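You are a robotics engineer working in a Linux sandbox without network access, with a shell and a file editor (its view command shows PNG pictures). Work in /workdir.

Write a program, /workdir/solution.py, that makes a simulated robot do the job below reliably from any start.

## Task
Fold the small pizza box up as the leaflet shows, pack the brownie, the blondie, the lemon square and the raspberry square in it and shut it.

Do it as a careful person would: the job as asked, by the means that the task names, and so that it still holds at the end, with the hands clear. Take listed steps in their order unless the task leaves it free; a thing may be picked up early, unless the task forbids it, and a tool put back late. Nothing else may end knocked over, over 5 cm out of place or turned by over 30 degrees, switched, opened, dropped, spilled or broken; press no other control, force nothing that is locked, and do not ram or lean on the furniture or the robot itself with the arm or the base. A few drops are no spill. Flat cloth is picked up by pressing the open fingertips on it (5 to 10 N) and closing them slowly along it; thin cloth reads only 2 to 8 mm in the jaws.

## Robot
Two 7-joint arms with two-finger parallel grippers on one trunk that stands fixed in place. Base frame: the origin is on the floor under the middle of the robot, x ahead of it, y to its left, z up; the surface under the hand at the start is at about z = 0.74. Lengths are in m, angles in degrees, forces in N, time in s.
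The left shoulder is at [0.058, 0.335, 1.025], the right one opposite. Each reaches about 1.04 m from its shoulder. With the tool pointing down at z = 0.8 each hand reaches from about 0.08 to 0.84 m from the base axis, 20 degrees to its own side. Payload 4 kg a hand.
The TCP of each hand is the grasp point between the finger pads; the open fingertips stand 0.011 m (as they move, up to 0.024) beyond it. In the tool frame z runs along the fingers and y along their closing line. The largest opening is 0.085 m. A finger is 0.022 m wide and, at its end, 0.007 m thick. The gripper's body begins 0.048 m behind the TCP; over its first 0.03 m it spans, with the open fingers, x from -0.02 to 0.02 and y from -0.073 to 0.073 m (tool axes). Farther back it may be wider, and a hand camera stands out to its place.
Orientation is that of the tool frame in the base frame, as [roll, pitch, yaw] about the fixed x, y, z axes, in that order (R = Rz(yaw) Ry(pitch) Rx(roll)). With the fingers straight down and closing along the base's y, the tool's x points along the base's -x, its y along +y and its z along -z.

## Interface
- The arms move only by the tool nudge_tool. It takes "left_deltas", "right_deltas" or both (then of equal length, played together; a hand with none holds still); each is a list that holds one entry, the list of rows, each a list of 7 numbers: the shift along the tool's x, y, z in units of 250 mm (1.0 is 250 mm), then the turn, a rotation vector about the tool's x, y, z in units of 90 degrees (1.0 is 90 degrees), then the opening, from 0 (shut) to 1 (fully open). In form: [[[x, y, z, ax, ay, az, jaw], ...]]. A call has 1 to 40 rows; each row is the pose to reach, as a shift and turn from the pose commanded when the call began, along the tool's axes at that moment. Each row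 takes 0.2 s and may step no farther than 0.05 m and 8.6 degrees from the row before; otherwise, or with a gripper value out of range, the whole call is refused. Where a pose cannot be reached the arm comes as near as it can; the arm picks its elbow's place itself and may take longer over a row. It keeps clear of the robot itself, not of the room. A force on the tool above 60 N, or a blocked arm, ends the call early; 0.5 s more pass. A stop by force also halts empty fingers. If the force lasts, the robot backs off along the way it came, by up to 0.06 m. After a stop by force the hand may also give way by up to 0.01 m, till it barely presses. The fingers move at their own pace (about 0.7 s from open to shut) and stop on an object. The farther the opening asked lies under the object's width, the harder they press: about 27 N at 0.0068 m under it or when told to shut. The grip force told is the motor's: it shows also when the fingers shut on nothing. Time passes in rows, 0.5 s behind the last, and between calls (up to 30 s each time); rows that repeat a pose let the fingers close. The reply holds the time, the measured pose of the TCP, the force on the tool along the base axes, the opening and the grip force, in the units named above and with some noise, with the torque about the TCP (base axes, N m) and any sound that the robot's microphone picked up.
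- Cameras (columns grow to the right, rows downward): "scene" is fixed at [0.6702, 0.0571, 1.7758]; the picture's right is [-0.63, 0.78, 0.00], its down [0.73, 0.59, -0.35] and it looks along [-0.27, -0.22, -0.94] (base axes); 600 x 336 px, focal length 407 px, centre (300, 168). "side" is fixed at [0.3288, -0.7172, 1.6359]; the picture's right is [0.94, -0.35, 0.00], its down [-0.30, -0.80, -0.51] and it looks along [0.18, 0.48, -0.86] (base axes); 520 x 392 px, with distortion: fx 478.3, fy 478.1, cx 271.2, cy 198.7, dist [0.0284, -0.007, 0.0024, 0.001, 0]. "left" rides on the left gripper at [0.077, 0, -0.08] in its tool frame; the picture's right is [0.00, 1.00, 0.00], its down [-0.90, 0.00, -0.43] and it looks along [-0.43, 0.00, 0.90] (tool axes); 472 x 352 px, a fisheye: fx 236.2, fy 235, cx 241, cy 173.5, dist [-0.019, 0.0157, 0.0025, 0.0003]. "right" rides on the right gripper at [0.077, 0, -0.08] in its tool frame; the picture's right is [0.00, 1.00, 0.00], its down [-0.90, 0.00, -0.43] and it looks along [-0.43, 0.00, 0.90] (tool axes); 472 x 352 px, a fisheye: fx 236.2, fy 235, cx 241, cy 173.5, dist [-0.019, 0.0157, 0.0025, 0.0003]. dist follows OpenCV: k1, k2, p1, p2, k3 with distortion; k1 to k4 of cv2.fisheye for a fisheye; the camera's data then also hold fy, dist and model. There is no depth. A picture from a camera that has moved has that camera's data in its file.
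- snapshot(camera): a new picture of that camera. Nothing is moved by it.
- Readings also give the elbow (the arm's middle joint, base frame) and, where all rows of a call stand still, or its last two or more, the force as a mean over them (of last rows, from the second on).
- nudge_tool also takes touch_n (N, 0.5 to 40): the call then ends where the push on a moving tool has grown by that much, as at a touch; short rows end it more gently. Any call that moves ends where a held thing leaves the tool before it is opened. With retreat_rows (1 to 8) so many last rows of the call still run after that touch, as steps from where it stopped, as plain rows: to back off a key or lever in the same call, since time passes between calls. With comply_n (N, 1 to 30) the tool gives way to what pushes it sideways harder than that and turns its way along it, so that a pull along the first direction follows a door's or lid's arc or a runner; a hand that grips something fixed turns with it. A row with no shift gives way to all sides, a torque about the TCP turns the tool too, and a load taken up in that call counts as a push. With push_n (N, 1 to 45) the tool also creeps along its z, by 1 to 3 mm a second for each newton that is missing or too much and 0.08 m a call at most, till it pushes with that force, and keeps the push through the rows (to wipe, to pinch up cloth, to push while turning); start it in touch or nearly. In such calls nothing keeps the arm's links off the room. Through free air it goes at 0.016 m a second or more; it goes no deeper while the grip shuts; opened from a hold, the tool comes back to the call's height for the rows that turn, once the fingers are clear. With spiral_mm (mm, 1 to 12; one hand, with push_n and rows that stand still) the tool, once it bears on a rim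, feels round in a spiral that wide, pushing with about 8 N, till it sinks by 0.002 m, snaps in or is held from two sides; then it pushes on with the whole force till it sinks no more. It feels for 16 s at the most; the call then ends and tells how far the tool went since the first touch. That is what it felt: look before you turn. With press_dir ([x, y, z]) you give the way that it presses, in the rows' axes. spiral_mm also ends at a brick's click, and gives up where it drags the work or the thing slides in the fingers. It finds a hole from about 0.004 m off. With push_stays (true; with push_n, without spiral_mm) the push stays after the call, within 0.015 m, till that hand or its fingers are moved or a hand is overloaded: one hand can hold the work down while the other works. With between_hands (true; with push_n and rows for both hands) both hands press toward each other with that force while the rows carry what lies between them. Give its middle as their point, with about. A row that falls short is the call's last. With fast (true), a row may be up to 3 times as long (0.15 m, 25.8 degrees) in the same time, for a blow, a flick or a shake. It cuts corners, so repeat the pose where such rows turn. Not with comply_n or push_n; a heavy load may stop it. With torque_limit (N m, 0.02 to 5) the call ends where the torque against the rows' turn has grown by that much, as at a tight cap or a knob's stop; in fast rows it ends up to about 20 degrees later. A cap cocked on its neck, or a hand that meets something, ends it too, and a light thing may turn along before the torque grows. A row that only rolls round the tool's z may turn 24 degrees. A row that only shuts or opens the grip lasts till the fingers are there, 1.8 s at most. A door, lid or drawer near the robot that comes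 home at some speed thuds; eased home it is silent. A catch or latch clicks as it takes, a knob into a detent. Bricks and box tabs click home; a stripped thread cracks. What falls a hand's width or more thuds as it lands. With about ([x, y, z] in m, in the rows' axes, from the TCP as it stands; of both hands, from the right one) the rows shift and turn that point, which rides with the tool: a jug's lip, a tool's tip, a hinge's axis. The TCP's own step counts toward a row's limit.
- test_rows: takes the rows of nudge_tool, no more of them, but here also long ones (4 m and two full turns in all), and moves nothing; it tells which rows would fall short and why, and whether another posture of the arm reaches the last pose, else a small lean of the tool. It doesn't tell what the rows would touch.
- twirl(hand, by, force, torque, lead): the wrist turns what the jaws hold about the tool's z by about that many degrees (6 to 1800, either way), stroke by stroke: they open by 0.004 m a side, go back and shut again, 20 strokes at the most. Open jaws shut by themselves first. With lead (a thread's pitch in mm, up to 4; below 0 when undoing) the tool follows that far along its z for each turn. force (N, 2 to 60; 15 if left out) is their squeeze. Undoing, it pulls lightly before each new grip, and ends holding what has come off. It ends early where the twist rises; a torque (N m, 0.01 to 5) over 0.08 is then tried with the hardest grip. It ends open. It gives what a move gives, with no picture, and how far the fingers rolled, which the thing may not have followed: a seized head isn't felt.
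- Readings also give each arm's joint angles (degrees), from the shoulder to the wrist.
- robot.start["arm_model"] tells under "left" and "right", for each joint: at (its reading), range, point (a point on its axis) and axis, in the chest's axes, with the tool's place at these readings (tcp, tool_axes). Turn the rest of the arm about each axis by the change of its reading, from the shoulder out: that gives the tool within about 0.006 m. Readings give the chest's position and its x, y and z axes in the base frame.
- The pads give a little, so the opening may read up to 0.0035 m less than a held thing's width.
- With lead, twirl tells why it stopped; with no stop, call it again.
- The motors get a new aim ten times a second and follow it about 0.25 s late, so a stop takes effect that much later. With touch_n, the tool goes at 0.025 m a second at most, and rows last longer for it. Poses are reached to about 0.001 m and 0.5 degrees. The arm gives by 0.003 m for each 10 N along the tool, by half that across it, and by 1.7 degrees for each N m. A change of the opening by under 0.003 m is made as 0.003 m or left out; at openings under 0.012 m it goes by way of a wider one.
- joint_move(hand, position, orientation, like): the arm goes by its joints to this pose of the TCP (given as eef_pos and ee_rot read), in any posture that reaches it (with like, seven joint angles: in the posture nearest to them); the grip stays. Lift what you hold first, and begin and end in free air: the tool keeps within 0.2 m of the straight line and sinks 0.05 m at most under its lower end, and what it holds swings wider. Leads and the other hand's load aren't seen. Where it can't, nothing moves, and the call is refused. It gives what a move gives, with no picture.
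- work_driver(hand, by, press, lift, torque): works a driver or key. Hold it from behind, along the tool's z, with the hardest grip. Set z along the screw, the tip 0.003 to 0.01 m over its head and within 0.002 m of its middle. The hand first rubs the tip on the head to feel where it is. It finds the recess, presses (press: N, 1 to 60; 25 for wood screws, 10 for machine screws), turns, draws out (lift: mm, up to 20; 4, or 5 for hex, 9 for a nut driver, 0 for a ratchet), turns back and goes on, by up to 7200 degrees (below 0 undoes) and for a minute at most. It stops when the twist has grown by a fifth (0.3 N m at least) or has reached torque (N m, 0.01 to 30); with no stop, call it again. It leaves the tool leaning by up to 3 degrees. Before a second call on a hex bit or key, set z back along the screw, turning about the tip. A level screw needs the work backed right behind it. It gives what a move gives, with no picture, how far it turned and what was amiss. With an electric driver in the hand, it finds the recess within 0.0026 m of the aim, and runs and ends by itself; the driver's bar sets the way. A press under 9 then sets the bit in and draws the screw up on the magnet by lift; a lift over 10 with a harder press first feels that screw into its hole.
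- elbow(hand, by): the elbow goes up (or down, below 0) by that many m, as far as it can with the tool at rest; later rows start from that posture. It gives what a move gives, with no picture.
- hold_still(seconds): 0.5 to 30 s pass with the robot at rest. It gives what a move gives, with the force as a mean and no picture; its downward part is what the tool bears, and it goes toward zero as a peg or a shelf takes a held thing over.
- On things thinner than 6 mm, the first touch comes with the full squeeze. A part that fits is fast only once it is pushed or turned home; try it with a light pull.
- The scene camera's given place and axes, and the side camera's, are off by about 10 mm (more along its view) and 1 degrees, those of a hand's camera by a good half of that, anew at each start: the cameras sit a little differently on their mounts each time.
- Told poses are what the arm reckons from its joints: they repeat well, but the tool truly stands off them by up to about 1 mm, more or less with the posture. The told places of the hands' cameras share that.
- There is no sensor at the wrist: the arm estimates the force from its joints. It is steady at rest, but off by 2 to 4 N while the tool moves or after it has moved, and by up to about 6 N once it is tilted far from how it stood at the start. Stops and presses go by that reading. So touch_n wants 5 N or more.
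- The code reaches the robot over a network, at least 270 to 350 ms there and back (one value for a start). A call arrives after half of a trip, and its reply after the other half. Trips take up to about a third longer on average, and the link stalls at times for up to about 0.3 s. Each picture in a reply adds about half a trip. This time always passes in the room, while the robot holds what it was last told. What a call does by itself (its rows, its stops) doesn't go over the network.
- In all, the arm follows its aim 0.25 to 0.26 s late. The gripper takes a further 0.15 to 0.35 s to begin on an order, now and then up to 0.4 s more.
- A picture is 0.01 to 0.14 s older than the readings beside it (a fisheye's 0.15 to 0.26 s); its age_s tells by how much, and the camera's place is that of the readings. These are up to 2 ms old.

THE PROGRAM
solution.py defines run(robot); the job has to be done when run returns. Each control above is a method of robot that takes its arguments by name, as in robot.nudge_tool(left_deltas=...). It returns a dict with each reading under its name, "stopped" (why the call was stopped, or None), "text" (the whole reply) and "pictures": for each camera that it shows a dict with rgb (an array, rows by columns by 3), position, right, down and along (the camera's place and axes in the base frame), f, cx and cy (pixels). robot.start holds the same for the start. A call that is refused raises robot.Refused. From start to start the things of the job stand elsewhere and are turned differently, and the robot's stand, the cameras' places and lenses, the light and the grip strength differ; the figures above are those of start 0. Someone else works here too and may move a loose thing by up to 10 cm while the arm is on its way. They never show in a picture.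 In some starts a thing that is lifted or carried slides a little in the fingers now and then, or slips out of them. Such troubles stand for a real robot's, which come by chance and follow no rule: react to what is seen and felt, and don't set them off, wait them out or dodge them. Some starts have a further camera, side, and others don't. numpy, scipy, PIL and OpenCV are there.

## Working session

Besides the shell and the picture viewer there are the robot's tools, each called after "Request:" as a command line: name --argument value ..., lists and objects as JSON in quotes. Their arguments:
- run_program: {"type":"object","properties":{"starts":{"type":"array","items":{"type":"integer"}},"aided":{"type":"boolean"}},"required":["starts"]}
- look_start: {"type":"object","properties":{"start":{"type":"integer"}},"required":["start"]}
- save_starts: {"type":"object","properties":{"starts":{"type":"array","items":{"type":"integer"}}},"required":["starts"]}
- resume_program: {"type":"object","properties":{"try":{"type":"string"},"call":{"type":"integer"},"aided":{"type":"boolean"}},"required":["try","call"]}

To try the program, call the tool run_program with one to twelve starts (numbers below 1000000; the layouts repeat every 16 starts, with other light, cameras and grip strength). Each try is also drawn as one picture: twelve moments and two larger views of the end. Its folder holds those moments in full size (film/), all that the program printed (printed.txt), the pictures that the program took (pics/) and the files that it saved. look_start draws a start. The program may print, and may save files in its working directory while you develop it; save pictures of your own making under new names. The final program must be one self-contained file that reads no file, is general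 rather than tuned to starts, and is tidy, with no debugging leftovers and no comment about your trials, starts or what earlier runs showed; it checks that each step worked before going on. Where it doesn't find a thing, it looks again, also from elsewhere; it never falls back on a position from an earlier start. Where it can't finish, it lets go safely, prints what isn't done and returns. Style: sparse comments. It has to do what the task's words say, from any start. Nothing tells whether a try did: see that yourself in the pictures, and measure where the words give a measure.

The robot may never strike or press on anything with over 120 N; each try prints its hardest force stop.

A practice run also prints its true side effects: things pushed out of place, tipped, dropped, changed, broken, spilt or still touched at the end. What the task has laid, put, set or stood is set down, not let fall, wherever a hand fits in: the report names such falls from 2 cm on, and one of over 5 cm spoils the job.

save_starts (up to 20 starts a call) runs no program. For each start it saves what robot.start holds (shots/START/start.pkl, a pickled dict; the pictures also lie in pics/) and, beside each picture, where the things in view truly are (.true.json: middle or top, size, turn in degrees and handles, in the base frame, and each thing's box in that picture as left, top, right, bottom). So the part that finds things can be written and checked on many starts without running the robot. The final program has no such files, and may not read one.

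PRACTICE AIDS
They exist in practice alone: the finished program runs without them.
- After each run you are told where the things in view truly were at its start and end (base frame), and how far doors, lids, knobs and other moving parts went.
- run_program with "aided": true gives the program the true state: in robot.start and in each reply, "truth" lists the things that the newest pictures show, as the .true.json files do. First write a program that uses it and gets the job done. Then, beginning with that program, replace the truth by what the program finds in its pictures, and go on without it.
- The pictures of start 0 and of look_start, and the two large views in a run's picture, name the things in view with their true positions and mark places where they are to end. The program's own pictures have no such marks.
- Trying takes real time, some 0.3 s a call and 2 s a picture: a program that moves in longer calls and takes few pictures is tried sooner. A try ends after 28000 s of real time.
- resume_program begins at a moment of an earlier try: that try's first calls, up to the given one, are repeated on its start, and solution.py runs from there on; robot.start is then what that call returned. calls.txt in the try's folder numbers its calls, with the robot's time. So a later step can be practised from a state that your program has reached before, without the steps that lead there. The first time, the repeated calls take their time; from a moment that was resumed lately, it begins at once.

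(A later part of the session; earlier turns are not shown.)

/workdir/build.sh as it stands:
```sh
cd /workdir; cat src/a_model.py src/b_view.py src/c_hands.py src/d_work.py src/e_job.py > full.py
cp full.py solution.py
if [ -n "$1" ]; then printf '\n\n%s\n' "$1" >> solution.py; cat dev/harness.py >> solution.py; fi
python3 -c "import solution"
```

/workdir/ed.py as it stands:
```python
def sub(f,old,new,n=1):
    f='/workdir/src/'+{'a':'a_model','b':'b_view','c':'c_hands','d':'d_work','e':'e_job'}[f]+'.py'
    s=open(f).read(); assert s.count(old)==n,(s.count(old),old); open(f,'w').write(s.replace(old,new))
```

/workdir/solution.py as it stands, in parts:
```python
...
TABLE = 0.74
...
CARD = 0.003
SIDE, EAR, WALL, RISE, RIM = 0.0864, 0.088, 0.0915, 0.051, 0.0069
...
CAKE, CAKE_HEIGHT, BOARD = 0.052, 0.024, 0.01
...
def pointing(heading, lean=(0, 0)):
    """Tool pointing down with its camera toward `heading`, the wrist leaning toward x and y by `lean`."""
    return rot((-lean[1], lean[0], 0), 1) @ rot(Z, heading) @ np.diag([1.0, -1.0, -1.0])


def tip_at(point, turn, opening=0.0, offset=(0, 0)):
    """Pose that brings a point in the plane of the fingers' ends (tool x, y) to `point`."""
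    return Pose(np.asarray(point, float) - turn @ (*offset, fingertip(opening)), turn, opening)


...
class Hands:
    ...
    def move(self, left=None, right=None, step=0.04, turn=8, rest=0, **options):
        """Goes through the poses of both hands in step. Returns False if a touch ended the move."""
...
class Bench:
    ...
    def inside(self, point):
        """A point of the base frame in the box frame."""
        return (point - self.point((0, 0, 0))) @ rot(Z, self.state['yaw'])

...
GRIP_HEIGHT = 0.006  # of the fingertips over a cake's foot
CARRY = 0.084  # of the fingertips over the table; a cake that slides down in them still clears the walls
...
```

Request:
resume_program --try "062_start22" --call 331 --aided true

```text
start 22: the program ran to its end; ended at 1027 s after 70 calls; force stops 0; side effects: none; picture: runs/069_start22/film.png
truly, at the start (base frame, m): small pizza box middle [0.524, -0.15, 0.741], turned 171.0 degrees; brownie middle [0.453, 0.239, 0.762], turned -107.0 degrees; small pizza box inside top [0.523, -0.152, 0.743], turned 171.0 degrees; blondie middle [0.423, 0.159, 0.762], turned -114.0 degrees; lemon square middle [0.547, 0.205, 0.762], turned -112.0 degrees; raspberry square middle [0.517, 0.124, 0.762], turned -105.0 degrees; small pizza box front wall middle [0.541, -0.034, 0.741], turned to -0.0 degrees (shut 90.0, open 0.0); small pizza box left side middle [0.635, -0.167, 0.741], turned to 0.0 degrees (shut 90.0, open 0.0); small pizza box right side middle [0.413, -0.133, 0.741], turned to 0.0 degrees (shut 90.0, open 0.0); small pizza box wall top middle [0.545, -0.005, 0.741], turned to -0.0 degrees (shut 90.0, open 0.0); small pizza box back wall middle [0.506, -0.266, 0.741], turned to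 -0.0 degrees (shut 90.0, open 0.0); small pizza box left front ear middle [0.652, -0.05, 0.741], turned to -0.0 degrees (shut 90.0, open 0.0); small pizza box right front ear middle [0.43, -0.017, 0.741], turned to -0.0 degrees (shut 90.0, open 0.0); cooling board middle [0.485, 0.182, 0.745], turned -110.0 degrees; small pizza box inner wall middle [0.55, 0.023, 0.741], turned to 0.0 degrees (shut 90.0, open 0.0); small pizza box left back ear middle [0.617, -0.282, 0.741], turned to 0.0 degrees (shut 90.0, open 0.0)
truly, at the end (base frame, m): small pizza box middle [0.447, -0.163, 0.741], turned -180.0 degrees; brownie middle [0.414, -0.195, 0.755], turned -89.0 degrees; small pizza box inside top [0.447, -0.164, 0.743], turned -180.0 degrees; blondie middle [0.418, -0.132, 0.755], turned -90.0 degrees; lemon square middle [0.487, -0.13, 0.755], turned -90.0 degrees; raspberry square middle [0.485, -0.194, 0.755], turned -90.0 degrees; small pizza box wall top middle [0.447, -0.074, 0.793], turned to 89.6 degrees (shut 90.0, open 0.0); small pizza box lid middle [0.447, -0.17, 0.789], turned to 94.4 degrees (shut 90.0, open 0.0); small pizza box inner wall middle [0.447, -0.078, 0.767], turned to 89.6 degrees (shut 90.0, open 0.0); small pizza box front wall middle [0.447, -0.071, 0.767], turned to 89.4 degrees (shut 90.0, open 0.0); small pizza box lid flap middle [0.447, -0.082, 0.765], turned to 85.4 degrees (shut 90.0, open 0.0); small pizza box left lid wing middle [0.525, -0.167, 0.77], turned to 102.1 degrees (shut 90.0, open 0.0); small pizza box right lid wing middle [0.369, -0.167, 0.77], turned to 102.1 degrees (shut 90.0, open 0.0); small pizza box left side middle [0.533, -0.162, 0.767], turned to 91.2 degrees (shut 90.0, open 0.0); small pizza box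 right side middle [0.36, -0.163, 0.767], turned to 89.6 degrees (shut 90.0, open 0.0); small pizza box back wall middle [0.447, -0.255, 0.767], turned to 87.8 degrees (shut 90.0, open 0.0)
truly, parts that move: small pizza box front wall turns from 90 (shut) to 0 (open) degrees: -0 at the start, -0 to 89.5 on the way, 89.4 at the end; small pizza box left side turns from 90 (shut) to 0 (open) degrees: 0 at the start, 0 to 91.2 on the way, 91.2 at the end; small pizza box right side turns from 90 (shut) to 0 (open) degrees: 0 at the start, 0 to 91.4 on the way, 89.6 at the end; small pizza box wall top turns from 90 (shut) to 0 (open) degrees: -0 at the start, -0 to 93 on the way, 89.6 at the end; small pizza box back wall turns from 90 (shut) to 0 (open) degrees: -0 at the start, -0 to 90.5 on the way, 87.8 at the end; small pizza box left front ear turns from 90 (shut) to 0 (open) degrees: -0 at the start, -0 to -0 on the way, -0 at the end; small pizza box right front ear turns from 90 (shut) to 0 (open) degrees: -0 at the start, -0 to -0 on the way, -0 at the end; small pizza box inner wall turns from 90 (shut) to 0 (open) degrees: 0 at the start, 0 to 89.6 on the way, 89.6 at the end
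shut the lid: sabotage
The box is folded, packed and shut.
```

```bash
cd /workdir && cat runs/069_start22/log.txt | sed -E 's/(brow|blon|rasp|lemo)=\[([^]]*)\]\/[-0-9.]*/\1[\2]/g; s/0\.([0-9]{3})/.\1/g' | cut -c1-190 | head -90; sh build.sh
```

```text
=== 17 shut the lid (attempt 0) call 331 t=849
   fit p0 err -0.1 1.5 0.2 sh1.00 fbe=81/87
[335] 859s draw_back   
[336] 862s draw_back  gl=.0096/5.4 
[337] 866s draw_back  gl=.0096/4.7 x=.431 y=-.295 yaw=14 brow[.406, -.335, .755] blon[.391, -.273, .755] lemo[.459, -.256, .755] rasp[.475, -.318, .755]
[338] 868s draw_back   wt=91
[339] 870s draw_back   
   fit p1 err -0.3 1.2 -0.3 sh1.00 fbe=81/87 nbe=95/89
   SETBACK sabotage
[341] 873s withdraw<regroup   
[343] 878s travel<park  gl=.0000/26.8 
[348] 889s travel<park  gr=.0000/18.9 
   fit p3 err 1.5 1.5 -0.5 sh1.00 fbe=81/87 nbe=95/89
=== 17 shut the lid (attempt 1) call 348 t=889
   fit p4 err -0.5 1.1 -0.3 sh1.00 fbe=81/87 nbe=94/89
[352] 899s draw_back   
[353] 902s draw_back  gl=.0096/5.1 iw=89
[354] 905s draw_back  gl=.0096/4.8 x=.451 y=-.166 yaw=0 brow[.418, -.199, .755] blon[.418, -.135, .755] lemo[.488, -.134, .755] rasp[.489, -.198, .755]
[355] 907s draw_back   
[356] 909s draw_back   
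   fit p5 err -0.3 1.7 0.2 sh0.99 fbe=81/87 nbe=94/88
   fit p6 err 2.0 1.3 -0.0 sh0.92 fbe=81/87 nbe=94/88
[363] 925s pick<pack   
[364] 929s pick<pack L[1,2,7] gl=.0667/1.1 
[365] 931s pick<pack L[-2,0,8] gl=.0580/0.8 
[366] 934s pick<pack L[1,0,6] gl=.0531/0.7 
[367] 936s pick<pack L[-1,-1,7] gl=.0429/8.4 
[368] 938s pick<pack  gl=.0476/1.4 x=.448 ns=89
     !! stopped in row 5 (left hand): the held thing left the tool; the commanded pose is now the measured one
[369] 940s carry<pack  gl=.0473/1.2 blon[.417, -.201, .834]
[371] 943s carry<pack  gl=.0473/0.6 blon[.418, -.135, .834]
[372] 945s set_down<pack  gl=.0473/0.8 blon[.418, -.135, .781]
[373] 947s set_down<pack  gl=.0473/1.1 blon[.418, -.135, .758]
[374] 949s set_down<pack   
   fit p9 err -0.3 1.3 0.4 sh1.00 fbe=81/87 nbe=94/88
[377] 956s travel<close_lid  gl=.0000/24.3 
   fit p11 err -0.7 0.5 0.2 sh0.98 fbe=81/87 nbe=94/88
[380] 958s close_lid<shut   
[381] 964s close_lid<shut   y=-.162 brow[.414, -.196, .755] blon[.418, -.132, .755] rasp[.485, -.195, .755] lid=18 bw=90
[382] 965s close_lid<shut   
[383] 969s close_lid<shut  gr=.0824/0.6 y=-.159 lemo[.487, -.128, .755] fbe=90 lid=67
[384] 970s close_lid<shut  gr=.0708/1.6 y=-.157 brow[.413, -0.19, .755] blon[.417, -.127, .755] rasp[.484, -0.19, .755] lid=70
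[385] 975s close_lid<shut   y=-.161 brow[.414, -.194, .755] flap=121 bw=86 lid=76
[386] 976s close_lid<shut  gr=.0708/0.7 blon[.417, -.131, .755] rasp[.485, -.194, .755] lid=79
[387] 978s close_lid<shut  gr=.0693/4.7 flap=117 lid=81
[388] 979s close_lid<shut R[-2,-1,7] gr=.0687/2.0 flap=113 lid=83
[389] 982s close_lid<shut  gr=.0684/1.5 flap=92
[390] 984s close_lid<shut  gr=.0661/2.9 bw=88 lid=94 flap=86
[391] 987s close_lid<shut  gr=.0661/2.6 
[392] 998s close_lid<shut  gr=.0661/3.0 
[393] 1000s close_lid<shut   y=-.163
[394] 1003s close_lid<shut   
[397] 1022s shut   
   fit p13 err -0.1 1.3 0.3 sh1.00 lid=88/94 fbe=84/90
[400] 1025s withdraw   
END yaw=0 tilt=0 nbe=90 nw=102 bw=88 lid=94 ns=90 flap=85 fbe=90 fw=102 fs=91 nfe=90 fw=89 wt=90 iw=90 ffe=90 t=1026 cpu=4
```

```bash
cd /workdir && cat > /tmp/e5.py <<'EOF'
from ed import sub
sub('e', '''    def cakes_near(self, middle, reach):''', '''    def in_box(self, place):
        return np.abs(self.inside(place)[:2]).max() < SIDE

    def cakes_near(self, middle, reach):''')
sub('e', '''            x, y, _ = self.inside(place)
            if abs(x) < SIDE and abs(y) < WALL:
                return CARD
''', '''            if self.in_box(place):
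                return CARD
''')
sub('e', '''        grip = tip_at(cake.place + Z * (GRIP_HEIGHT - CAKE_HEIGHT), pointing(heading), 0.066)
        hands.move(left=tip_at(np.r_[cake.place[:2], TABLE + CARRY], pointing(heading), 0.066))
''', '''        wide = 0.06 if self.in_box(cake.place) else 0.066
        grip = tip_at(cake.place + Z * (GRIP_HEIGHT - CAKE_HEIGHT), pointing(heading), wide)
        hands.move(left=tip_at(np.r_[cake.place[:2], TABLE + CARRY], pointing(heading), wide))
''')
EOF
PYTHONPATH=. python3 /tmp/e5.py && sh build.sh && cp solution.py pure_070.py && sed -n '/def draw_back/,/def close_lid/p' solution.py; sed -n '/def shut/,/def steps/p' solution.py
```

```text
    def draw_back(self):
        """Takes the folded box by its front wall and draws it to its goal, if it has been moved off it."""
        def pinch(opening, z=0.036):
            return self.pose((0, EAR, z), 0, opening=opening)

        if not self.astray(3.5):
            return
        self.park('right')
        self.hands.travel(left=pinch(0.035, 0.09))
        self.look('left')
        if not self.hands.move(left=[pinch(0.035, 0.09), pinch(0.035)], step=0.012, touch_n=8):
            raise Setback('a finger met the front wall')
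        self.hands.move(left=pinch(0.008), rest=6)
        self.state.update(zip(PLACE, self.goal))
        self.hands.move(left=pinch(0.008), step=0.012, turn=2, rest=1)
        self.hands.move(left=pinch(0.035), rest=4)
        self.hands.move(left=pinch(0.035, 0.12), step=0.02, rest=1)
        self.look('left')
        if self.astray(3.5):
            raise Setback('the box could not be drawn back')

    def in_box(self, place):
        return np.abs(self.inside(place)[:2]).max() < SIDE

    def cakes_near(self, middle, reach):
        """Cakes in the left hand's view, each at the height of what it lies on: box, bare table or board."""
        view, cakes = self.view('left'), []
        ring = np.c_[0.042 * arc(np.arange(0, 360, 15)).T, np.full(24, -CAKE_HEIGHT)]

        def ground(place):
            if self.in_box(place):
                return CARD
            return 0 if view.sample(view.table, view.project(place + ring), 0).mean() > 0.55 else BOARD

        for cake in find_cakes(view, middle, reach, TABLE + BOARD + CAKE_HEIGHT):
            height = ground(cake.place)
            if height == BOARD:
                cakes.append(cake)
            else:
                cakes += find_cakes(view, cake.place[:2], 0.055, TABLE + height + CAKE_HEIGHT)[:1]
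        return [cake for cake in cakes if self.margin(cake.place) > 0]

    def spot_of(self, cake, slack=0.013):
        return next((spot for spot in self.laid if np.abs(self.inside(cake.place)[:2] - spot).max() < slack), None)

    def look_in_box(self):
        """The spots that are still free, and the cakes that lie in the box but not where they were set down."""
        self.hands.travel(left=self.pose((0, 0.05, 0.14), -90, opening=0.06))
        view = self.view('left')
        self.refit([view])
        cakes = find_cakes(view, self.point((0, 0, 0))[:2], 0.115, TABLE + CARD + CAKE_HEIGHT)
        cakes = [cake for cake in cakes if np.abs(self.inside(cake.place)[:2]).max() < 0.07]
        taken = [self.spot_of(cake) for cake in cakes]
        return [spot for spot in SPOTS if spot not in taken], [cake for cake in cakes if not self.spot_of(cake)]

    def loose_cakes(self):
        """Looks over the table, from further places if need be, for cakes that are not yet packed."""
        for x, y in ((0.48, 0.24), (0.48, 0.05), (0.4, 0.4), (0.45, -0.15), (0.35, 0.1), (0.56, 0.3)):
            self.hands.travel(left=above(x, y, 0.28, -90), height=0.2)
            cakes = [cake for cake in self.cakes_near((x + 0.03, y), 0.27) if not self.spot_of(cake)]
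            if cakes:
                return cakes
        raise Setback('no cake was found')

    def room(self, cake, heading, cakes):
        """How free the places of both fingers beside a cake are of other cakes and of the box's walls."""
        gaps = [0.02]
        for side in (-0.04, 0.04):
            finger = cake.place + rot(Z, heading) @ Y * side
            gaps.append(abs((np.abs(self.inside(finger)[:2]) - (SIDE, EAR)).max()) - 0.008)
            gaps += [np.abs((finger - other.place) @ rot(Z, other.yaw))[:2].max() - CAKE / 2 - 0.008
                     for other in cakes if other is not cake]
        return min(gaps)

    def pick(self, cakes):
        """Takes the cake with the most room around it, looking again from close by till it lies still."""
        hands, choices = self.hands, cakes
        for _ in range(5):
            cake, heading = max(((cake, cake.yaw + quarter) for cake in choices for quarter in (-90, 0)),
                                key=lambda choice: self.room(*choice, cakes) - abs(choice[1] + 90) * 2e-5)
            if np.linalg.norm((hands.aim['left'].position - cake.place)[:2]) < 0.008 and choices is not cakes:
                break
            hands.travel(left=tip_at(np.r_[cake.place[:2], TABLE + CARRY], pointing(heading), 0.066), height=CARRY)
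            cakes = self.cakes_near(cake.place[:2], 0.15)
            choices = sorted((other for other in cakes if not self.spot_of(other, 0.007)),
                             key=lambda other: np.linalg.norm(other.place - cake.place))[:1]
            if not choices:
                raise Setback('the cake is gone')
        wide = 0.06 if self.in_box(cake.place) else 0.066
        grip = tip_at(cake.place + Z * (GRIP_HEIGHT - CAKE_HEIGHT), pointing(heading), wide)
        hands.move(left=tip_at(np.r_[cake.place[:2], TABLE + CARRY], pointing(heading), wide))
        if not hands.move(left=[shifted(grip, Z * 0.025), grip], step=0.01, touch_n=6):
            raise Setback('a finger met something beside the cake')
        for opening in GRIPS:
            hands.move(left=grip._replace(opening=opening), rest=4)
        if not self.holds_cake():
            raise Setback('the cake was not gripped')
        return hands.aim['left']

    def holds_cake(self):
        for _ in range(4):
            if self.hands.reply['left_gripper_force'] > 0.45:
                return True
            self.hands.wait(0.5)
        return False

    def carry(self, goal):
        """Takes the cake to above `goal`, low over the table and higher only near the box."""
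        start, path = self.hands.aim['left'], []
        spin = Rotation.from_matrix(start.turn.T @ goal.turn).as_rotvec(degrees=True)
        for share in np.linspace(0, 1, 2 + int(np.linalg.norm(goal.position - start.position) / 0.025)):
            place = start.position + (goal.position - start.position) * share
            x, y, _ = self.inside(place)
            height = CARRY if abs(x) < 0.15 and y < 0.15 else CARRY - 0.02
            path.append(tip_at(np.r_[place[:2], TABLE + height], start.turn @ rot(spin, share), start.opening))
        self.hands.move(left=path, step=0.03, rest=1)

    def set_down(self, pose):
        self.hands.move(left=shifted(pose, Z * 0.022), step=0.02)
        self.hands.move(left=pose, step=0.004)
        self.hands.move(left=pose._replace(opening=0.058), rest=3)

    def pack(self, count, attempt):
        self.park('right')
        self.draw_back()
        free, astray = self.look_in_box()
        if len(SPOTS) - len(free) >= count:
            return
        grip = self.pick(astray or self.loose_cakes())
        lookout, goal = (self.pose((free[0][0], y, CARD + GRIP_HEIGHT), -90, opening=grip.opening)
                         for y in (SPOTS[0][1], free[0][1]))
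        try:
            self.carry(lookout)
            if not self.holds_cake():
                raise Setback('the cake slipped out of the fingers')
            view = self.view('left')
            view.hide(self.hands.aim['left'].position + list(product((-0.04, 0.04), (-0.034, 0.034), (-0.044, 0.01))))
            if fit([view], self.state, {'x': 0.002, 'y': 0.002}, (6, 6))[1] < 0.6:
                raise Setback('the box is not where it was')
            self.carry(goal)
        except Setback:
            if self.holds_cake():
                self.carry(grip)
                self.set_down(grip)
            raise
        self.set_down(goal)
        self.laid.add(free[0])
        if len(SPOTS) - len(self.look_in_box()[0]) < count:
            raise Setback('the cake is not in its place')

    def close_lid(self):
    def shut(self, attempt):
        self.draw_back()
        self.close_lid()
        self.hands.travel(left=self.pose((0, 0.06, 0.2), 90, opening=0.085),
                          right=self.pose((0, -0.14, 0.26), -90, opening=0.085), height=0.2)
        self.hands.wait(10)
        if self.look() < 0.88 or self.state['back wall'] + self.state['lid'] < 170:
            raise Setback('the lid is not shut')

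    def steps(self):
```

Request:
run_program --starts '[222,304,305,307,308,310,312,313,315,316,318,319]'

```text
start 222: the program ran to its end; ended at 958 s after 374 calls; force stops 0; side effects: none; picture: runs/070_start222/film.png
truly, at the start (base frame, m): small pizza box middle [0.483, -0.115, 0.741], turned 135.0 degrees; brownie middle [0.442, 0.277, 0.762], turned -127.0 degrees; small pizza box inside top [0.481, -0.117, 0.743], turned 135.0 degrees; blondie middle [0.387, 0.211, 0.762], turned -134.0 degrees; lemon square middle [0.519, 0.213, 0.762], turned -132.0 degrees; raspberry square middle [0.464, 0.147, 0.762], turned -125.0 degrees; cooling board middle [0.453, 0.212, 0.745], turned -130.0 degrees; small pizza box back wall middle [0.4, -0.198, 0.741], turned to -0.0 degrees (shut 90.0, open 0.0); small pizza box right side middle [0.403, -0.036, 0.741], turned to 0.0 degrees (shut 90.0, open 0.0); small pizza box right back ear middle [0.321, -0.119, 0.741], turned to 0.0 degrees (shut 90.0, open 0.0); small pizza box left side middle [0.562, -0.195, 0.741], turned to -0.0 degrees (shut 90.0, open 0.0); small pizza box left back ear middle [0.479, -0.277, 0.741], turned to 0.0 degrees (shut 90.0, open 0.0); small pizza box front wall middle [0.566, -0.032, 0.741], turned to -0.0 degrees (shut 90.0, open 0.0); small pizza box lid middle [0.32, -0.277, 0.741], turned to 0.0 degrees (shut 90.0, open 0.0); small pizza box right front ear middle [0.486, 0.047, 0.741], turned to -0.0 degrees (shut 90.0, open 0.0); small pizza box wall top middle [0.586, -0.012, 0.741], turned to -0.0 degrees (shut 90.0, open 0.0)
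truly, at the end (base frame, m): small pizza box middle [0.447, -0.157, 0.741], turned 175.0 degrees; brownie middle [0.414, -0.188, 0.755], turned -95.0 degrees; small pizza box inside top [0.447, -0.159, 0.743], turned 175.0 degrees; blondie middle [0.42, -0.123, 0.755], turned -94.0 degrees; lemon square middle [0.488, -0.129, 0.755], turned -94.0 degrees; raspberry square middle [0.483, -0.193, 0.755], turned -95.0 degrees; small pizza box wall top middle [0.454, -0.069, 0.793], turned to 90.3 degrees (shut 90.0, open 0.0); small pizza box lid middle [0.447, -0.164, 0.789], turned to 94.5 degrees (shut 90.0, open 0.0); small pizza box inner wall middle [0.454, -0.073, 0.767], turned to 88.9 degrees (shut 90.0, open 0.0); small pizza box front wall middle [0.455, -0.065, 0.767], turned to 89.5 degrees (shut 90.0, open 0.0); small pizza box lid flap middle [0.454, -0.077, 0.765], turned to 85.3 degrees (shut 90.0, open 0.0); small pizza box left front ear middle [0.511, -0.073, 0.767], turned to 89.6 degrees (shut 90.0, open 0.0); small pizza box right front ear middle [0.398, -0.064, 0.766], turned to 89.6 degrees (shut 90.0, open 0.0); small pizza box left lid wing middle [0.525, -0.168, 0.77], turned to 101.7 degrees (shut 90.0, open 0.0); small pizza box right lid wing middle [0.369, -0.155, 0.77], turned to 102.0 degrees (shut 90.0, open 0.0); small pizza box left side middle [0.533, -0.164, 0.767], turned to 90.8 degrees (shut 90.0, open 0.0)
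truly, parts that move: small pizza box back wall turns from 90 (shut) to 0 (open) degrees: -0 at the start, -0.4 to 90.5 on the way, 87.7 at the end; small pizza box right side turns from 90 (shut) to 0 (open) degrees: 0 at the start, 0 to 160.1 on the way, 91.4 at the end; small pizza box right back ear turns from 90 (shut) to 0 (open) degrees: 0 at the start, -75.8 to 147.7 on the way, 89.5 at the end; small pizza box left side turns from 90 (shut) to 0 (open) degrees: -0 at the start, -0 to 158.2 on the way, 90.8 at the end; small pizza box left back ear turns from 90 (shut) to 0 (open) degrees: 0 at the start, -69.8 to 150.6 on the way, 89.5 at the end; small pizza box front wall turns from 90 (shut) to 0 (open) degrees: -0 at the start, -0.1 to 90.6 on the way, 89.5 at the end; small pizza box lid turns from 90 (shut) to 0 (open) degrees: 0 at the start, -2 to 94.5 on the way, 94.5 at the end; small pizza box right front ear turns from 90 (shut) to 0 (open) degrees: -0 at the start, -75.9 to 149.3 on the way, 89.6 at the end
The box is folded, packed and shut.

start 304: the program ran to its end; ended at 907 s after 360 calls; force stops 0; side effects: none; picture: runs/070_start304/film.png
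truly, at the start (base frame, m): small pizza box middle [0.404, -0.208, 0.741], turned -162.0 degrees; brownie middle [0.428, 0.1, 0.762], turned 12.0 degrees; small pizza box inside top [0.404, -0.209, 0.743], turned -162.0 degrees; blondie middle [0.513, 0.114, 0.762], turned 5.0 degrees; lemon square middle [0.412, 0.199, 0.762], turned 7.0 degrees; raspberry square middle [0.497, 0.213, 0.762], turned 14.0 degrees; small pizza box left side middle [0.51, -0.172, 0.741], turned to 0.0 degrees (shut 90.0, open 0.0); small pizza box left front ear middle [0.473, -0.061, 0.741], turned to -0.0 degrees (shut 90.0, open 0.0); small pizza box left back ear middle [0.547, -0.283, 0.741], turned to 0.0 degrees (shut 90.0, open 0.0); small pizza box front wall middle [0.367, -0.096, 0.741], turned to -0.0 degrees (shut 90.0, open 0.0); pizza box leaflet middle [0.76, -0.247, 0.873], turned -80.0 degrees; small pizza box wall top middle [0.358, -0.069, 0.741], turned to -0.0 degrees (shut 90.0, open 0.0); small pizza box inner wall middle [0.349, -0.042, 0.741], turned to 0.0 degrees (shut 90.0, open 0.0); small pizza box back wall middle [0.441, -0.319, 0.741], turned to -0.0 degrees (shut 90.0, open 0.0); cooling board middle [0.463, 0.156, 0.745], turned 9.0 degrees; small pizza box right side middle [0.297, -0.243, 0.741], turned to 0.0 degrees (shut 90.0, open 0.0)
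truly, at the end (base frame, m): small pizza box middle [0.435, -0.177, 0.741], turned 180.0 degrees; brownie middle [0.403, -0.21, 0.755], turned 0.0 degrees; small pizza box inside top [0.435, -0.179, 0.743], turned 180.0 degrees; blondie middle [0.471, -0.21, 0.755], turned -90.0 degrees; lemon square middle [0.472, -0.146, 0.755], turned 1.0 degrees; raspberry square middle [0.403, -0.145, 0.755], turned 0.0 degrees; small pizza box wall top middle [0.435, -0.088, 0.793], turned to 89.4 degrees (shut 90.0, open 0.0); small pizza box lid middle [0.435, -0.184, 0.789], turned to 94.5 degrees (shut 90.0, open 0.0); small pizza box inner wall middle [0.435, -0.092, 0.767], turned to 89.8 degrees (shut 90.0, open 0.0); small pizza box front wall middle [0.435, -0.085, 0.767], turned to 89.5 degrees (shut 90.0, open 0.0); small pizza box lid flap middle [0.435, -0.097, 0.765], turned to 85.3 degrees (shut 90.0, open 0.0); small pizza box right front ear middle [0.379, -0.089, 0.766], turned to 89.6 degrees (shut 90.0, open 0.0); small pizza box left front ear middle [0.492, -0.089, 0.766], turned to 89.6 degrees (shut 90.0, open 0.0); small pizza box right lid wing middle [0.357, -0.181, 0.769], turned to 100.9 degrees (shut 90.0, open 0.0); small pizza box left lid wing middle [0.513, -0.182, 0.769], turned to 101.0 degrees (shut 90.0, open 0.0); small pizza box right side middle [0.349, -0.177, 0.767], turned to 91.5 degrees (shut 90.0, open 0.0)
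truly, parts that move: small pizza box left side turns from 90 (shut) to 0 (open) degrees: 0 at the start, 0 to 158.7 on the way, 91.3 at the end; small pizza box left front ear turns from 90 (shut) to 0 (open) degrees: -0 at the start, -71.6 to 147.6 on the way, 89.6 at the end; small pizza box left back ear turns from 90 (shut) to 0 (open) degrees: 0 at the start, -71.6 to 150.7 on the way, 89.5 at the end; small pizza box front wall turns from 90 (shut) to 0 (open) degrees: -0 at the start, -0 to 90.6 on the way, 89.5 at the end; small pizza box wall top turns from 90 (shut) to 0 (open) degrees: -0 at the start, -0 to 91.1 on the way, 89.4 at the end; small pizza box inner wall turns from 90 (shut) to 0 (open) degrees: 0 at the start, 0 to 139.5 on the way, 89.8 at the end; small pizza box back wall turns from 90 (shut) to 0 (open) degrees: -0 at the start, -0.1 to 90.5 on the way, 87.7 at the end; small pizza box right side turns from 90 (shut) to 0 (open) degrees: 0 at the start, 0 to 159.1 on the way, 91.5 at the end
The box is folded, packed and shut.

start 305: the program ran to its end; ended at 1136 s after 437 calls; force stops 0; side effects: lemon square was let fall 2 cm into its place; picture: runs/070_start305/film.png
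truly, at the start (base frame, m): small pizza box middle [0.499, -0.172, 0.741], turned -157.0 degrees; brownie middle [0.535, 0.147, 0.762], turned 1.0 degrees; small pizza box inside top [0.499, -0.174, 0.743], turned -157.0 degrees; blondie middle [0.621, 0.144, 0.762], turned -6.0 degrees; lemon square middle [0.538, 0.247, 0.762], turned -4.0 degrees; raspberry square middle [0.624, 0.244, 0.762], turned 3.0 degrees; small pizza box right side middle [0.395, -0.216, 0.741], turned to 0.0 degrees (shut 90.0, open 0.0); small pizza box right front ear middle [0.35, -0.107, 0.741], turned to -0.0 degrees (shut 90.0, open 0.0); small pizza box front wall middle [0.453, -0.064, 0.741], turned to -0.0 degrees (shut 90.0, open 0.0); small pizza box wall top middle [0.442, -0.037, 0.741], turned to -0.0 degrees (shut 90.0, open 0.0); cooling board middle [0.579, 0.196, 0.745], turned -2.0 degrees; small pizza box right back ear middle [0.44, -0.323, 0.741], turned to 0.0 degrees (shut 90.0, open 0.0); small pizza box back wall middle [0.544, -0.28, 0.741], turned to -0.0 degrees (shut 90.0, open 0.0); small pizza box inner wall middle [0.431, -0.011, 0.741], turned to 0.0 degrees (shut 90.0, open 0.0); small pizza box left side middle [0.602, -0.129, 0.741], turned to 0.0 degrees (shut 90.0, open 0.0); small pizza box left front ear middle [0.556, -0.021, 0.741], turned to -0.0 degrees (shut 90.0, open 0.0)
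truly, at the end (base frame, m): small pizza box middle [0.488, -0.147, 0.741], turned -179.0 degrees; brownie middle [0.535, 0.147, 0.762], turned 1.0 degrees; small pizza box inside top [0.488, -0.148, 0.743], turned -179.0 degrees; blondie middle [0.453, -0.183, 0.755], turned 1.0 degrees; lemon square middle [0.534, 0.144, 0.786], turned -2.0 degrees; raspberry square middle [0.524, -0.18, 0.755], turned 1.0 degrees; small pizza box lid flap middle [0.495, -0.446, 0.852], turned to 61.2 degrees (shut 90.0, open 0.0); small pizza box right lid wing middle [0.415, -0.362, 0.816], turned to 102.2 degrees (shut 90.0, open 0.0); small pizza box lid middle [0.493, -0.364, 0.797], turned to -2.1 degrees (shut 90.0, open 0.0); cooling board middle [0.579, 0.196, 0.745], turned -2.0 degrees; small pizza box left lid wing middle [0.57, -0.358, 0.816], turned to 102.7 degrees (shut 90.0, open 0.0); small pizza box wall top middle [0.485, -0.058, 0.793], turned to 90.0 degrees (shut 90.0, open 0.0); small pizza box left front ear middle [0.542, -0.057, 0.766], turned to 89.6 degrees (shut 90.0, open 0.0); small pizza box front wall middle [0.485, -0.055, 0.767], turned to 89.5 degrees (shut 90.0, open 0.0); small pizza box inner wall middle [0.486, -0.062, 0.767], turned to 89.2 degrees (shut 90.0, open 0.0); small pizza box right front ear middle [0.429, -0.06, 0.766], turned to 89.6 degrees (shut 90.0, open 0.0)
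truly, parts that move: small pizza box right side turns from 90 (shut) to 0 (open) degrees: 0 at the start, 0 to 159.2 on the way, 91.3 at the end; small pizza box right front ear turns from 90 (shut) to 0 (open) degrees: -0 at the start, -73.3 to 150.4 on the way, 89.6 at the end; small pizza box front wall turns from 90 (shut) to 0 (open) degrees: -0 at the start, -0 to 90.7 on the way, 89.5 at the end; small pizza box wall top turns from 90 (shut) to 0 (open) degrees: -0 at the start, -0 to 91.6 on the way, 90 at the end; small pizza box right back ear turns from 90 (shut) to 0 (open) degrees: 0 at the start, -73.2 to 153.1 on the way, 89 at the end; small pizza box back wall turns from 90 (shut) to 0 (open) degrees: -0 at the start, -0.1 to 90.5 on the way, 25.1 at the end; small pizza box inner wall turns from 90 (shut) to 0 (open) degrees: 0 at the start, 0 to 138.6 on the way, 89.2 at the end; small pizza box left side turns from 90 (shut) to 0 (open) degrees: 0 at the start, 0 to 159 on the way, 91.4 at the end
front wall: the inner wall jammed between the jaws
cake 1: a finger met something beside the cake
cake 1: the cake slipped out of the fingers
cake 3: the cake is gone
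cake 3: the cake is gone
cake 3: the cake is gone
cake 3: the cake is gone
Not done: cake 3, cake 4, shut the lid

start 307: the program ran to its end; ended at 1090 s after 426 calls; force stops 1, the hardest at 60 N; side effects: none; picture: runs/070_start307/film.png
truly, at the start (base frame, m): small pizza box middle [0.418, -0.218, 0.741], turned -167.0 degrees; brownie middle [0.426, 0.249, 0.762], turned -105.0 degrees; small pizza box inside top [0.418, -0.22, 0.743], turned -167.0 degrees; blondie middle [0.4, 0.167, 0.762], turned -112.0 degrees; lemon square middle [0.521, 0.219, 0.762], turned -110.0 degrees; raspberry square middle [0.495, 0.137, 0.762], turned -103.0 degrees; cooling board middle [0.461, 0.193, 0.745], turned -108.0 degrees; small pizza box front wall middle [0.392, -0.104, 0.741], turned to -0.0 degrees (shut 90.0, open 0.0); small pizza box wall top middle [0.385, -0.076, 0.741], turned to -0.0 degrees (shut 90.0, open 0.0); small pizza box left front ear middle [0.501, -0.078, 0.741], turned to -0.0 degrees (shut 90.0, open 0.0); small pizza box left side middle [0.527, -0.193, 0.741], turned to 0.0 degrees (shut 90.0, open 0.0); small pizza box inner wall middle [0.379, -0.048, 0.741], turned to 0.0 degrees (shut 90.0, open 0.0); small pizza box right front ear middle [0.282, -0.129, 0.741], turned to -0.0 degrees (shut 90.0, open 0.0); small pizza box right side middle [0.308, -0.243, 0.741], turned to 0.0 degrees (shut 90.0, open 0.0); small pizza box back wall middle [0.444, -0.332, 0.741], turned to -0.0 degrees (shut 90.0, open 0.0); small pizza box left back ear middle [0.553, -0.307, 0.741], turned to 0.0 degrees (shut 90.0, open 0.0)
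truly, at the end (base frame, m): small pizza box middle [0.449, -0.164, 0.741], turned 180.0 degrees; brownie middle [0.415, -0.197, 0.755], turned -89.0 degrees; small pizza box inside top [0.449, -0.166, 0.743], turned 180.0 degrees; blondie middle [0.417, -0.131, 0.755], turned -90.0 degrees; lemon square middle [0.486, -0.132, 0.755], turned -91.0 degrees; raspberry square middle [0.486, -0.197, 0.755], turned -90.0 degrees; small pizza box wall top middle [0.449, -0.076, 0.793], turned to 90.2 degrees (shut 90.0, open 0.0); small pizza box lid middle [0.449, -0.171, 0.789], turned to 94.5 degrees (shut 90.0, open 0.0); small pizza box inner wall middle [0.449, -0.079, 0.767], turned to 89.0 degrees (shut 90.0, open 0.0); small pizza box front wall middle [0.449, -0.072, 0.767], turned to 89.5 degrees (shut 90.0, open 0.0); small pizza box lid flap middle [0.449, -0.084, 0.765], turned to 85.3 degrees (shut 90.0, open 0.0); small pizza box right front ear middle [0.393, -0.076, 0.766], turned to 89.6 degrees (shut 90.0, open 0.0); small pizza box left front ear middle [0.506, -0.076, 0.766], turned to 89.6 degrees (shut 90.0, open 0.0); small pizza box right lid wing middle [0.371, -0.168, 0.77], turned to 102.0 degrees (shut 90.0, open 0.0); small pizza box left lid wing middle [0.527, -0.169, 0.77], turned to 102.0 degrees (shut 90.0, open 0.0); small pizza box right side middle [0.363, -0.164, 0.767], turned to 91.4 degrees (shut 90.0, open 0.0)
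truly, parts that move: small pizza box front wall turns from 90 (shut) to 0 (open) degrees: -0 at the start, -0 to 90.7 on the way, 89.5 at the end; small pizza box wall top turns from 90 (shut) to 0 (open) degrees: -0 at the start, -0 to 92 on the way, 90.2 at the end; small pizza box left front ear turns from 90 (shut) to 0 (open) degrees: -0 at the start, -69.8 to 150.8 on the way, 89.6 at the end; small pizza box left side turns from 90 (shut) to 0 (open) degrees: 0 at the start, 0 to 158.2 on the way, 91.4 at the end; small pizza box inner wall turns from 90 (shut) to 0 (open) degrees: 0 at the start, 0 to 138.2 on the way, 89 at the end; small pizza box right front ear turns from 90 (shut) to 0 (open) degrees: -0 at the start, -74.9 to 148.4 on the way, 89.6 at the end; small pizza box right side turns from 90 (shut) to 0 (open) degrees: 0 at the start, 0 to 159.8 on the way, 91.4 at the end; small pizza box back wall turns from 90 (shut) to 0 (open) degrees: -0 at the start, -0.1 to 90.5 on the way, 87.7 at the end
front wall: the inner wall jammed between the jaws
front wall: the arm was stopped
The box is folded, packed and shut.

start 308: the program ran to its end; ended at 963 s after 368 calls; force stops 0; side effects: bake lemon broken; picture: runs/070_start308/film.png
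truly, at the start (base frame, m): small pizza box middle [0.513, -0.196, 0.741], turned 158.0 degrees; brownie middle [0.444, 0.219, 0.762], turned -160.0 degrees; small pizza box inside top [0.513, -0.198, 0.743], turned 158.0 degrees; blondie middle [0.361, 0.194, 0.762], turned -167.0 degrees; lemon square middle [0.473, 0.124, 0.762], turned -165.0 degrees; raspberry square middle [0.391, 0.098, 0.762], turned -158.0 degrees; cooling board middle [0.417, 0.159, 0.745], turned -163.0 degrees; small pizza box right side middle [0.409, -0.154, 0.741], turned to 0.0 degrees (shut 90.0, open 0.0); small pizza box back wall middle [0.469, -0.305, 0.741], turned to -0.0 degrees (shut 90.0, open 0.0); small pizza box left side middle [0.617, -0.238, 0.741], turned to 0.0 degrees (shut 90.0, open 0.0); small pizza box front wall middle [0.557, -0.088, 0.741], turned to -0.0 degrees (shut 90.0, open 0.0); small pizza box wall top middle [0.568, -0.061, 0.741], turned to -0.0 degrees (shut 90.0, open 0.0); small pizza box right back ear middle [0.366, -0.262, 0.741], turned to 0.0 degrees (shut 90.0, open 0.0); small pizza box right front ear middle [0.454, -0.045, 0.741], turned to -0.0 degrees (shut 90.0, open 0.0); small pizza box left back ear middle [0.573, -0.347, 0.741], turned to 0.0 degrees (shut 90.0, open 0.0); small pizza box left front ear middle [0.661, -0.13, 0.741], turned to -0.0 degrees (shut 90.0, open 0.0)
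truly, at the end (base frame, m): small pizza box middle [0.451, -0.184, 0.741], turned 175.0 degrees; brownie middle [0.414, -0.215, 0.755], turned 175.0 degrees; small pizza box inside top [0.451, -0.186, 0.743], turned 175.0 degrees; blondie middle [0.483, -0.221, 0.755], turned 85.0 degrees; lemon square middle [0.489, -0.157, 0.755], turned 85.0 degrees; raspberry square middle [0.421, -0.15, 0.755], turned 176.0 degrees; small pizza box wall top middle [0.459, -0.096, 0.793], turned to 90.0 degrees (shut 90.0, open 0.0); small pizza box lid middle [0.45, -0.191, 0.789], turned to 94.5 degrees (shut 90.0, open 0.0); small pizza box inner wall middle [0.458, -0.1, 0.767], turned to 89.2 degrees (shut 90.0, open 0.0); small pizza box front wall middle [0.459, -0.093, 0.767], turned to 89.5 degrees (shut 90.0, open 0.0); small pizza box lid flap middle [0.458, -0.105, 0.765], turned to 85.3 degrees (shut 90.0, open 0.0); small pizza box right front ear middle [0.402, -0.091, 0.766], turned to 89.6 degrees (shut 90.0, open 0.0); small pizza box left front ear middle [0.515, -0.101, 0.766], turned to 89.6 degrees (shut 90.0, open 0.0); small pizza box right lid wing middle [0.373, -0.182, 0.77], turned to 101.9 degrees (shut 90.0, open 0.0); small pizza box left lid wing middle [0.528, -0.196, 0.769], turned to 101.6 degrees (shut 90.0, open 0.0); small pizza box right side middle [0.365, -0.177, 0.767], turned to 91.5 degrees (shut 90.0, open 0.0)
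truly, parts that move: small pizza box right side turns from 90 (shut) to 0 (open) degrees: 0 at the start, 0 to 158.9 on the way, 91.5 at the end; small pizza box back wall turns from 90 (shut) to 0 (open) degrees: -0 at the start, -0.2 to 90.5 on the way, 87.7 at the end; small pizza box left side turns from 90 (shut) to 0 (open) degrees: 0 at the start, 0 to 159.3 on the way, 91.4 at the end; small pizza box front wall turns from 90 (shut) to 0 (open) degrees: -0 at the start, -0.1 to 90.6 on the way, 89.5 at the end; small pizza box wall top turns from 90 (shut) to 0 (open) degrees: -0 at the start, -0 to 91.8 on the way, 90 at the end; small pizza box right back ear turns from 90 (shut) to 0 (open) degrees: 0 at the start, -72 to 149.5 on the way, 89.5 at the end; small pizza box right front ear turns from 90 (shut) to 0 (open) degrees: -0 at the start, -72.1 to 151.2 on the way, 89.6 at the end; small pizza box left back ear turns from 90 (shut) to 0 (open) degrees: 0 at the start, -73.3 to 149.3 on the way, 89.5 at the end
The box is folded, packed and shut.

start 310: the program ran to its end; ended at 911 s after 360 calls; force stops 0; side effects: none; picture: runs/070_start310/film.png
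truly, at the start (base frame, m): small pizza box middle [0.524, -0.15, 0.741], turned 171.0 degrees; brownie middle [0.453, 0.239, 0.762], turned -107.0 degrees; small pizza box inside top [0.524, -0.151, 0.743], turned 171.0 degrees; blondie middle [0.423, 0.159, 0.762], turned -114.0 degrees; lemon square middle [0.547, 0.205, 0.762], turned -112.0 degrees; raspberry square middle [0.517, 0.124, 0.762], turned -105.0 degrees; cooling board middle [0.485, 0.182, 0.745], turned -110.0 degrees; small pizza box back wall middle [0.506, -0.266, 0.741], turned to -0.0 degrees (shut 90.0, open 0.0); small pizza box right back ear middle [0.396, -0.249, 0.741], turned to 0.0 degrees (shut 90.0, open 0.0); small pizza box right side middle [0.413, -0.133, 0.741], turned to 0.0 degrees (shut 90.0, open 0.0); small pizza box left back ear middle [0.617, -0.282, 0.741], turned to 0.0 degrees (shut 90.0, open 0.0); small pizza box left side middle [0.635, -0.166, 0.741], turned to 0.0 degrees (shut 90.0, open 0.0); small pizza box lid middle [0.49, -0.377, 0.741], turned to 0.0 degrees (shut 90.0, open 0.0); small pizza box inner wall middle [0.55, 0.023, 0.741], turned to 0.0 degrees (shut 90.0, open 0.0); small pizza box front wall middle [0.541, -0.034, 0.741], turned to -0.0 degrees (shut 90.0, open 0.0); small pizza box right lid wing middle [0.388, -0.365, 0.741], turned to 0.0 degrees (shut 90.0, open 0.0)
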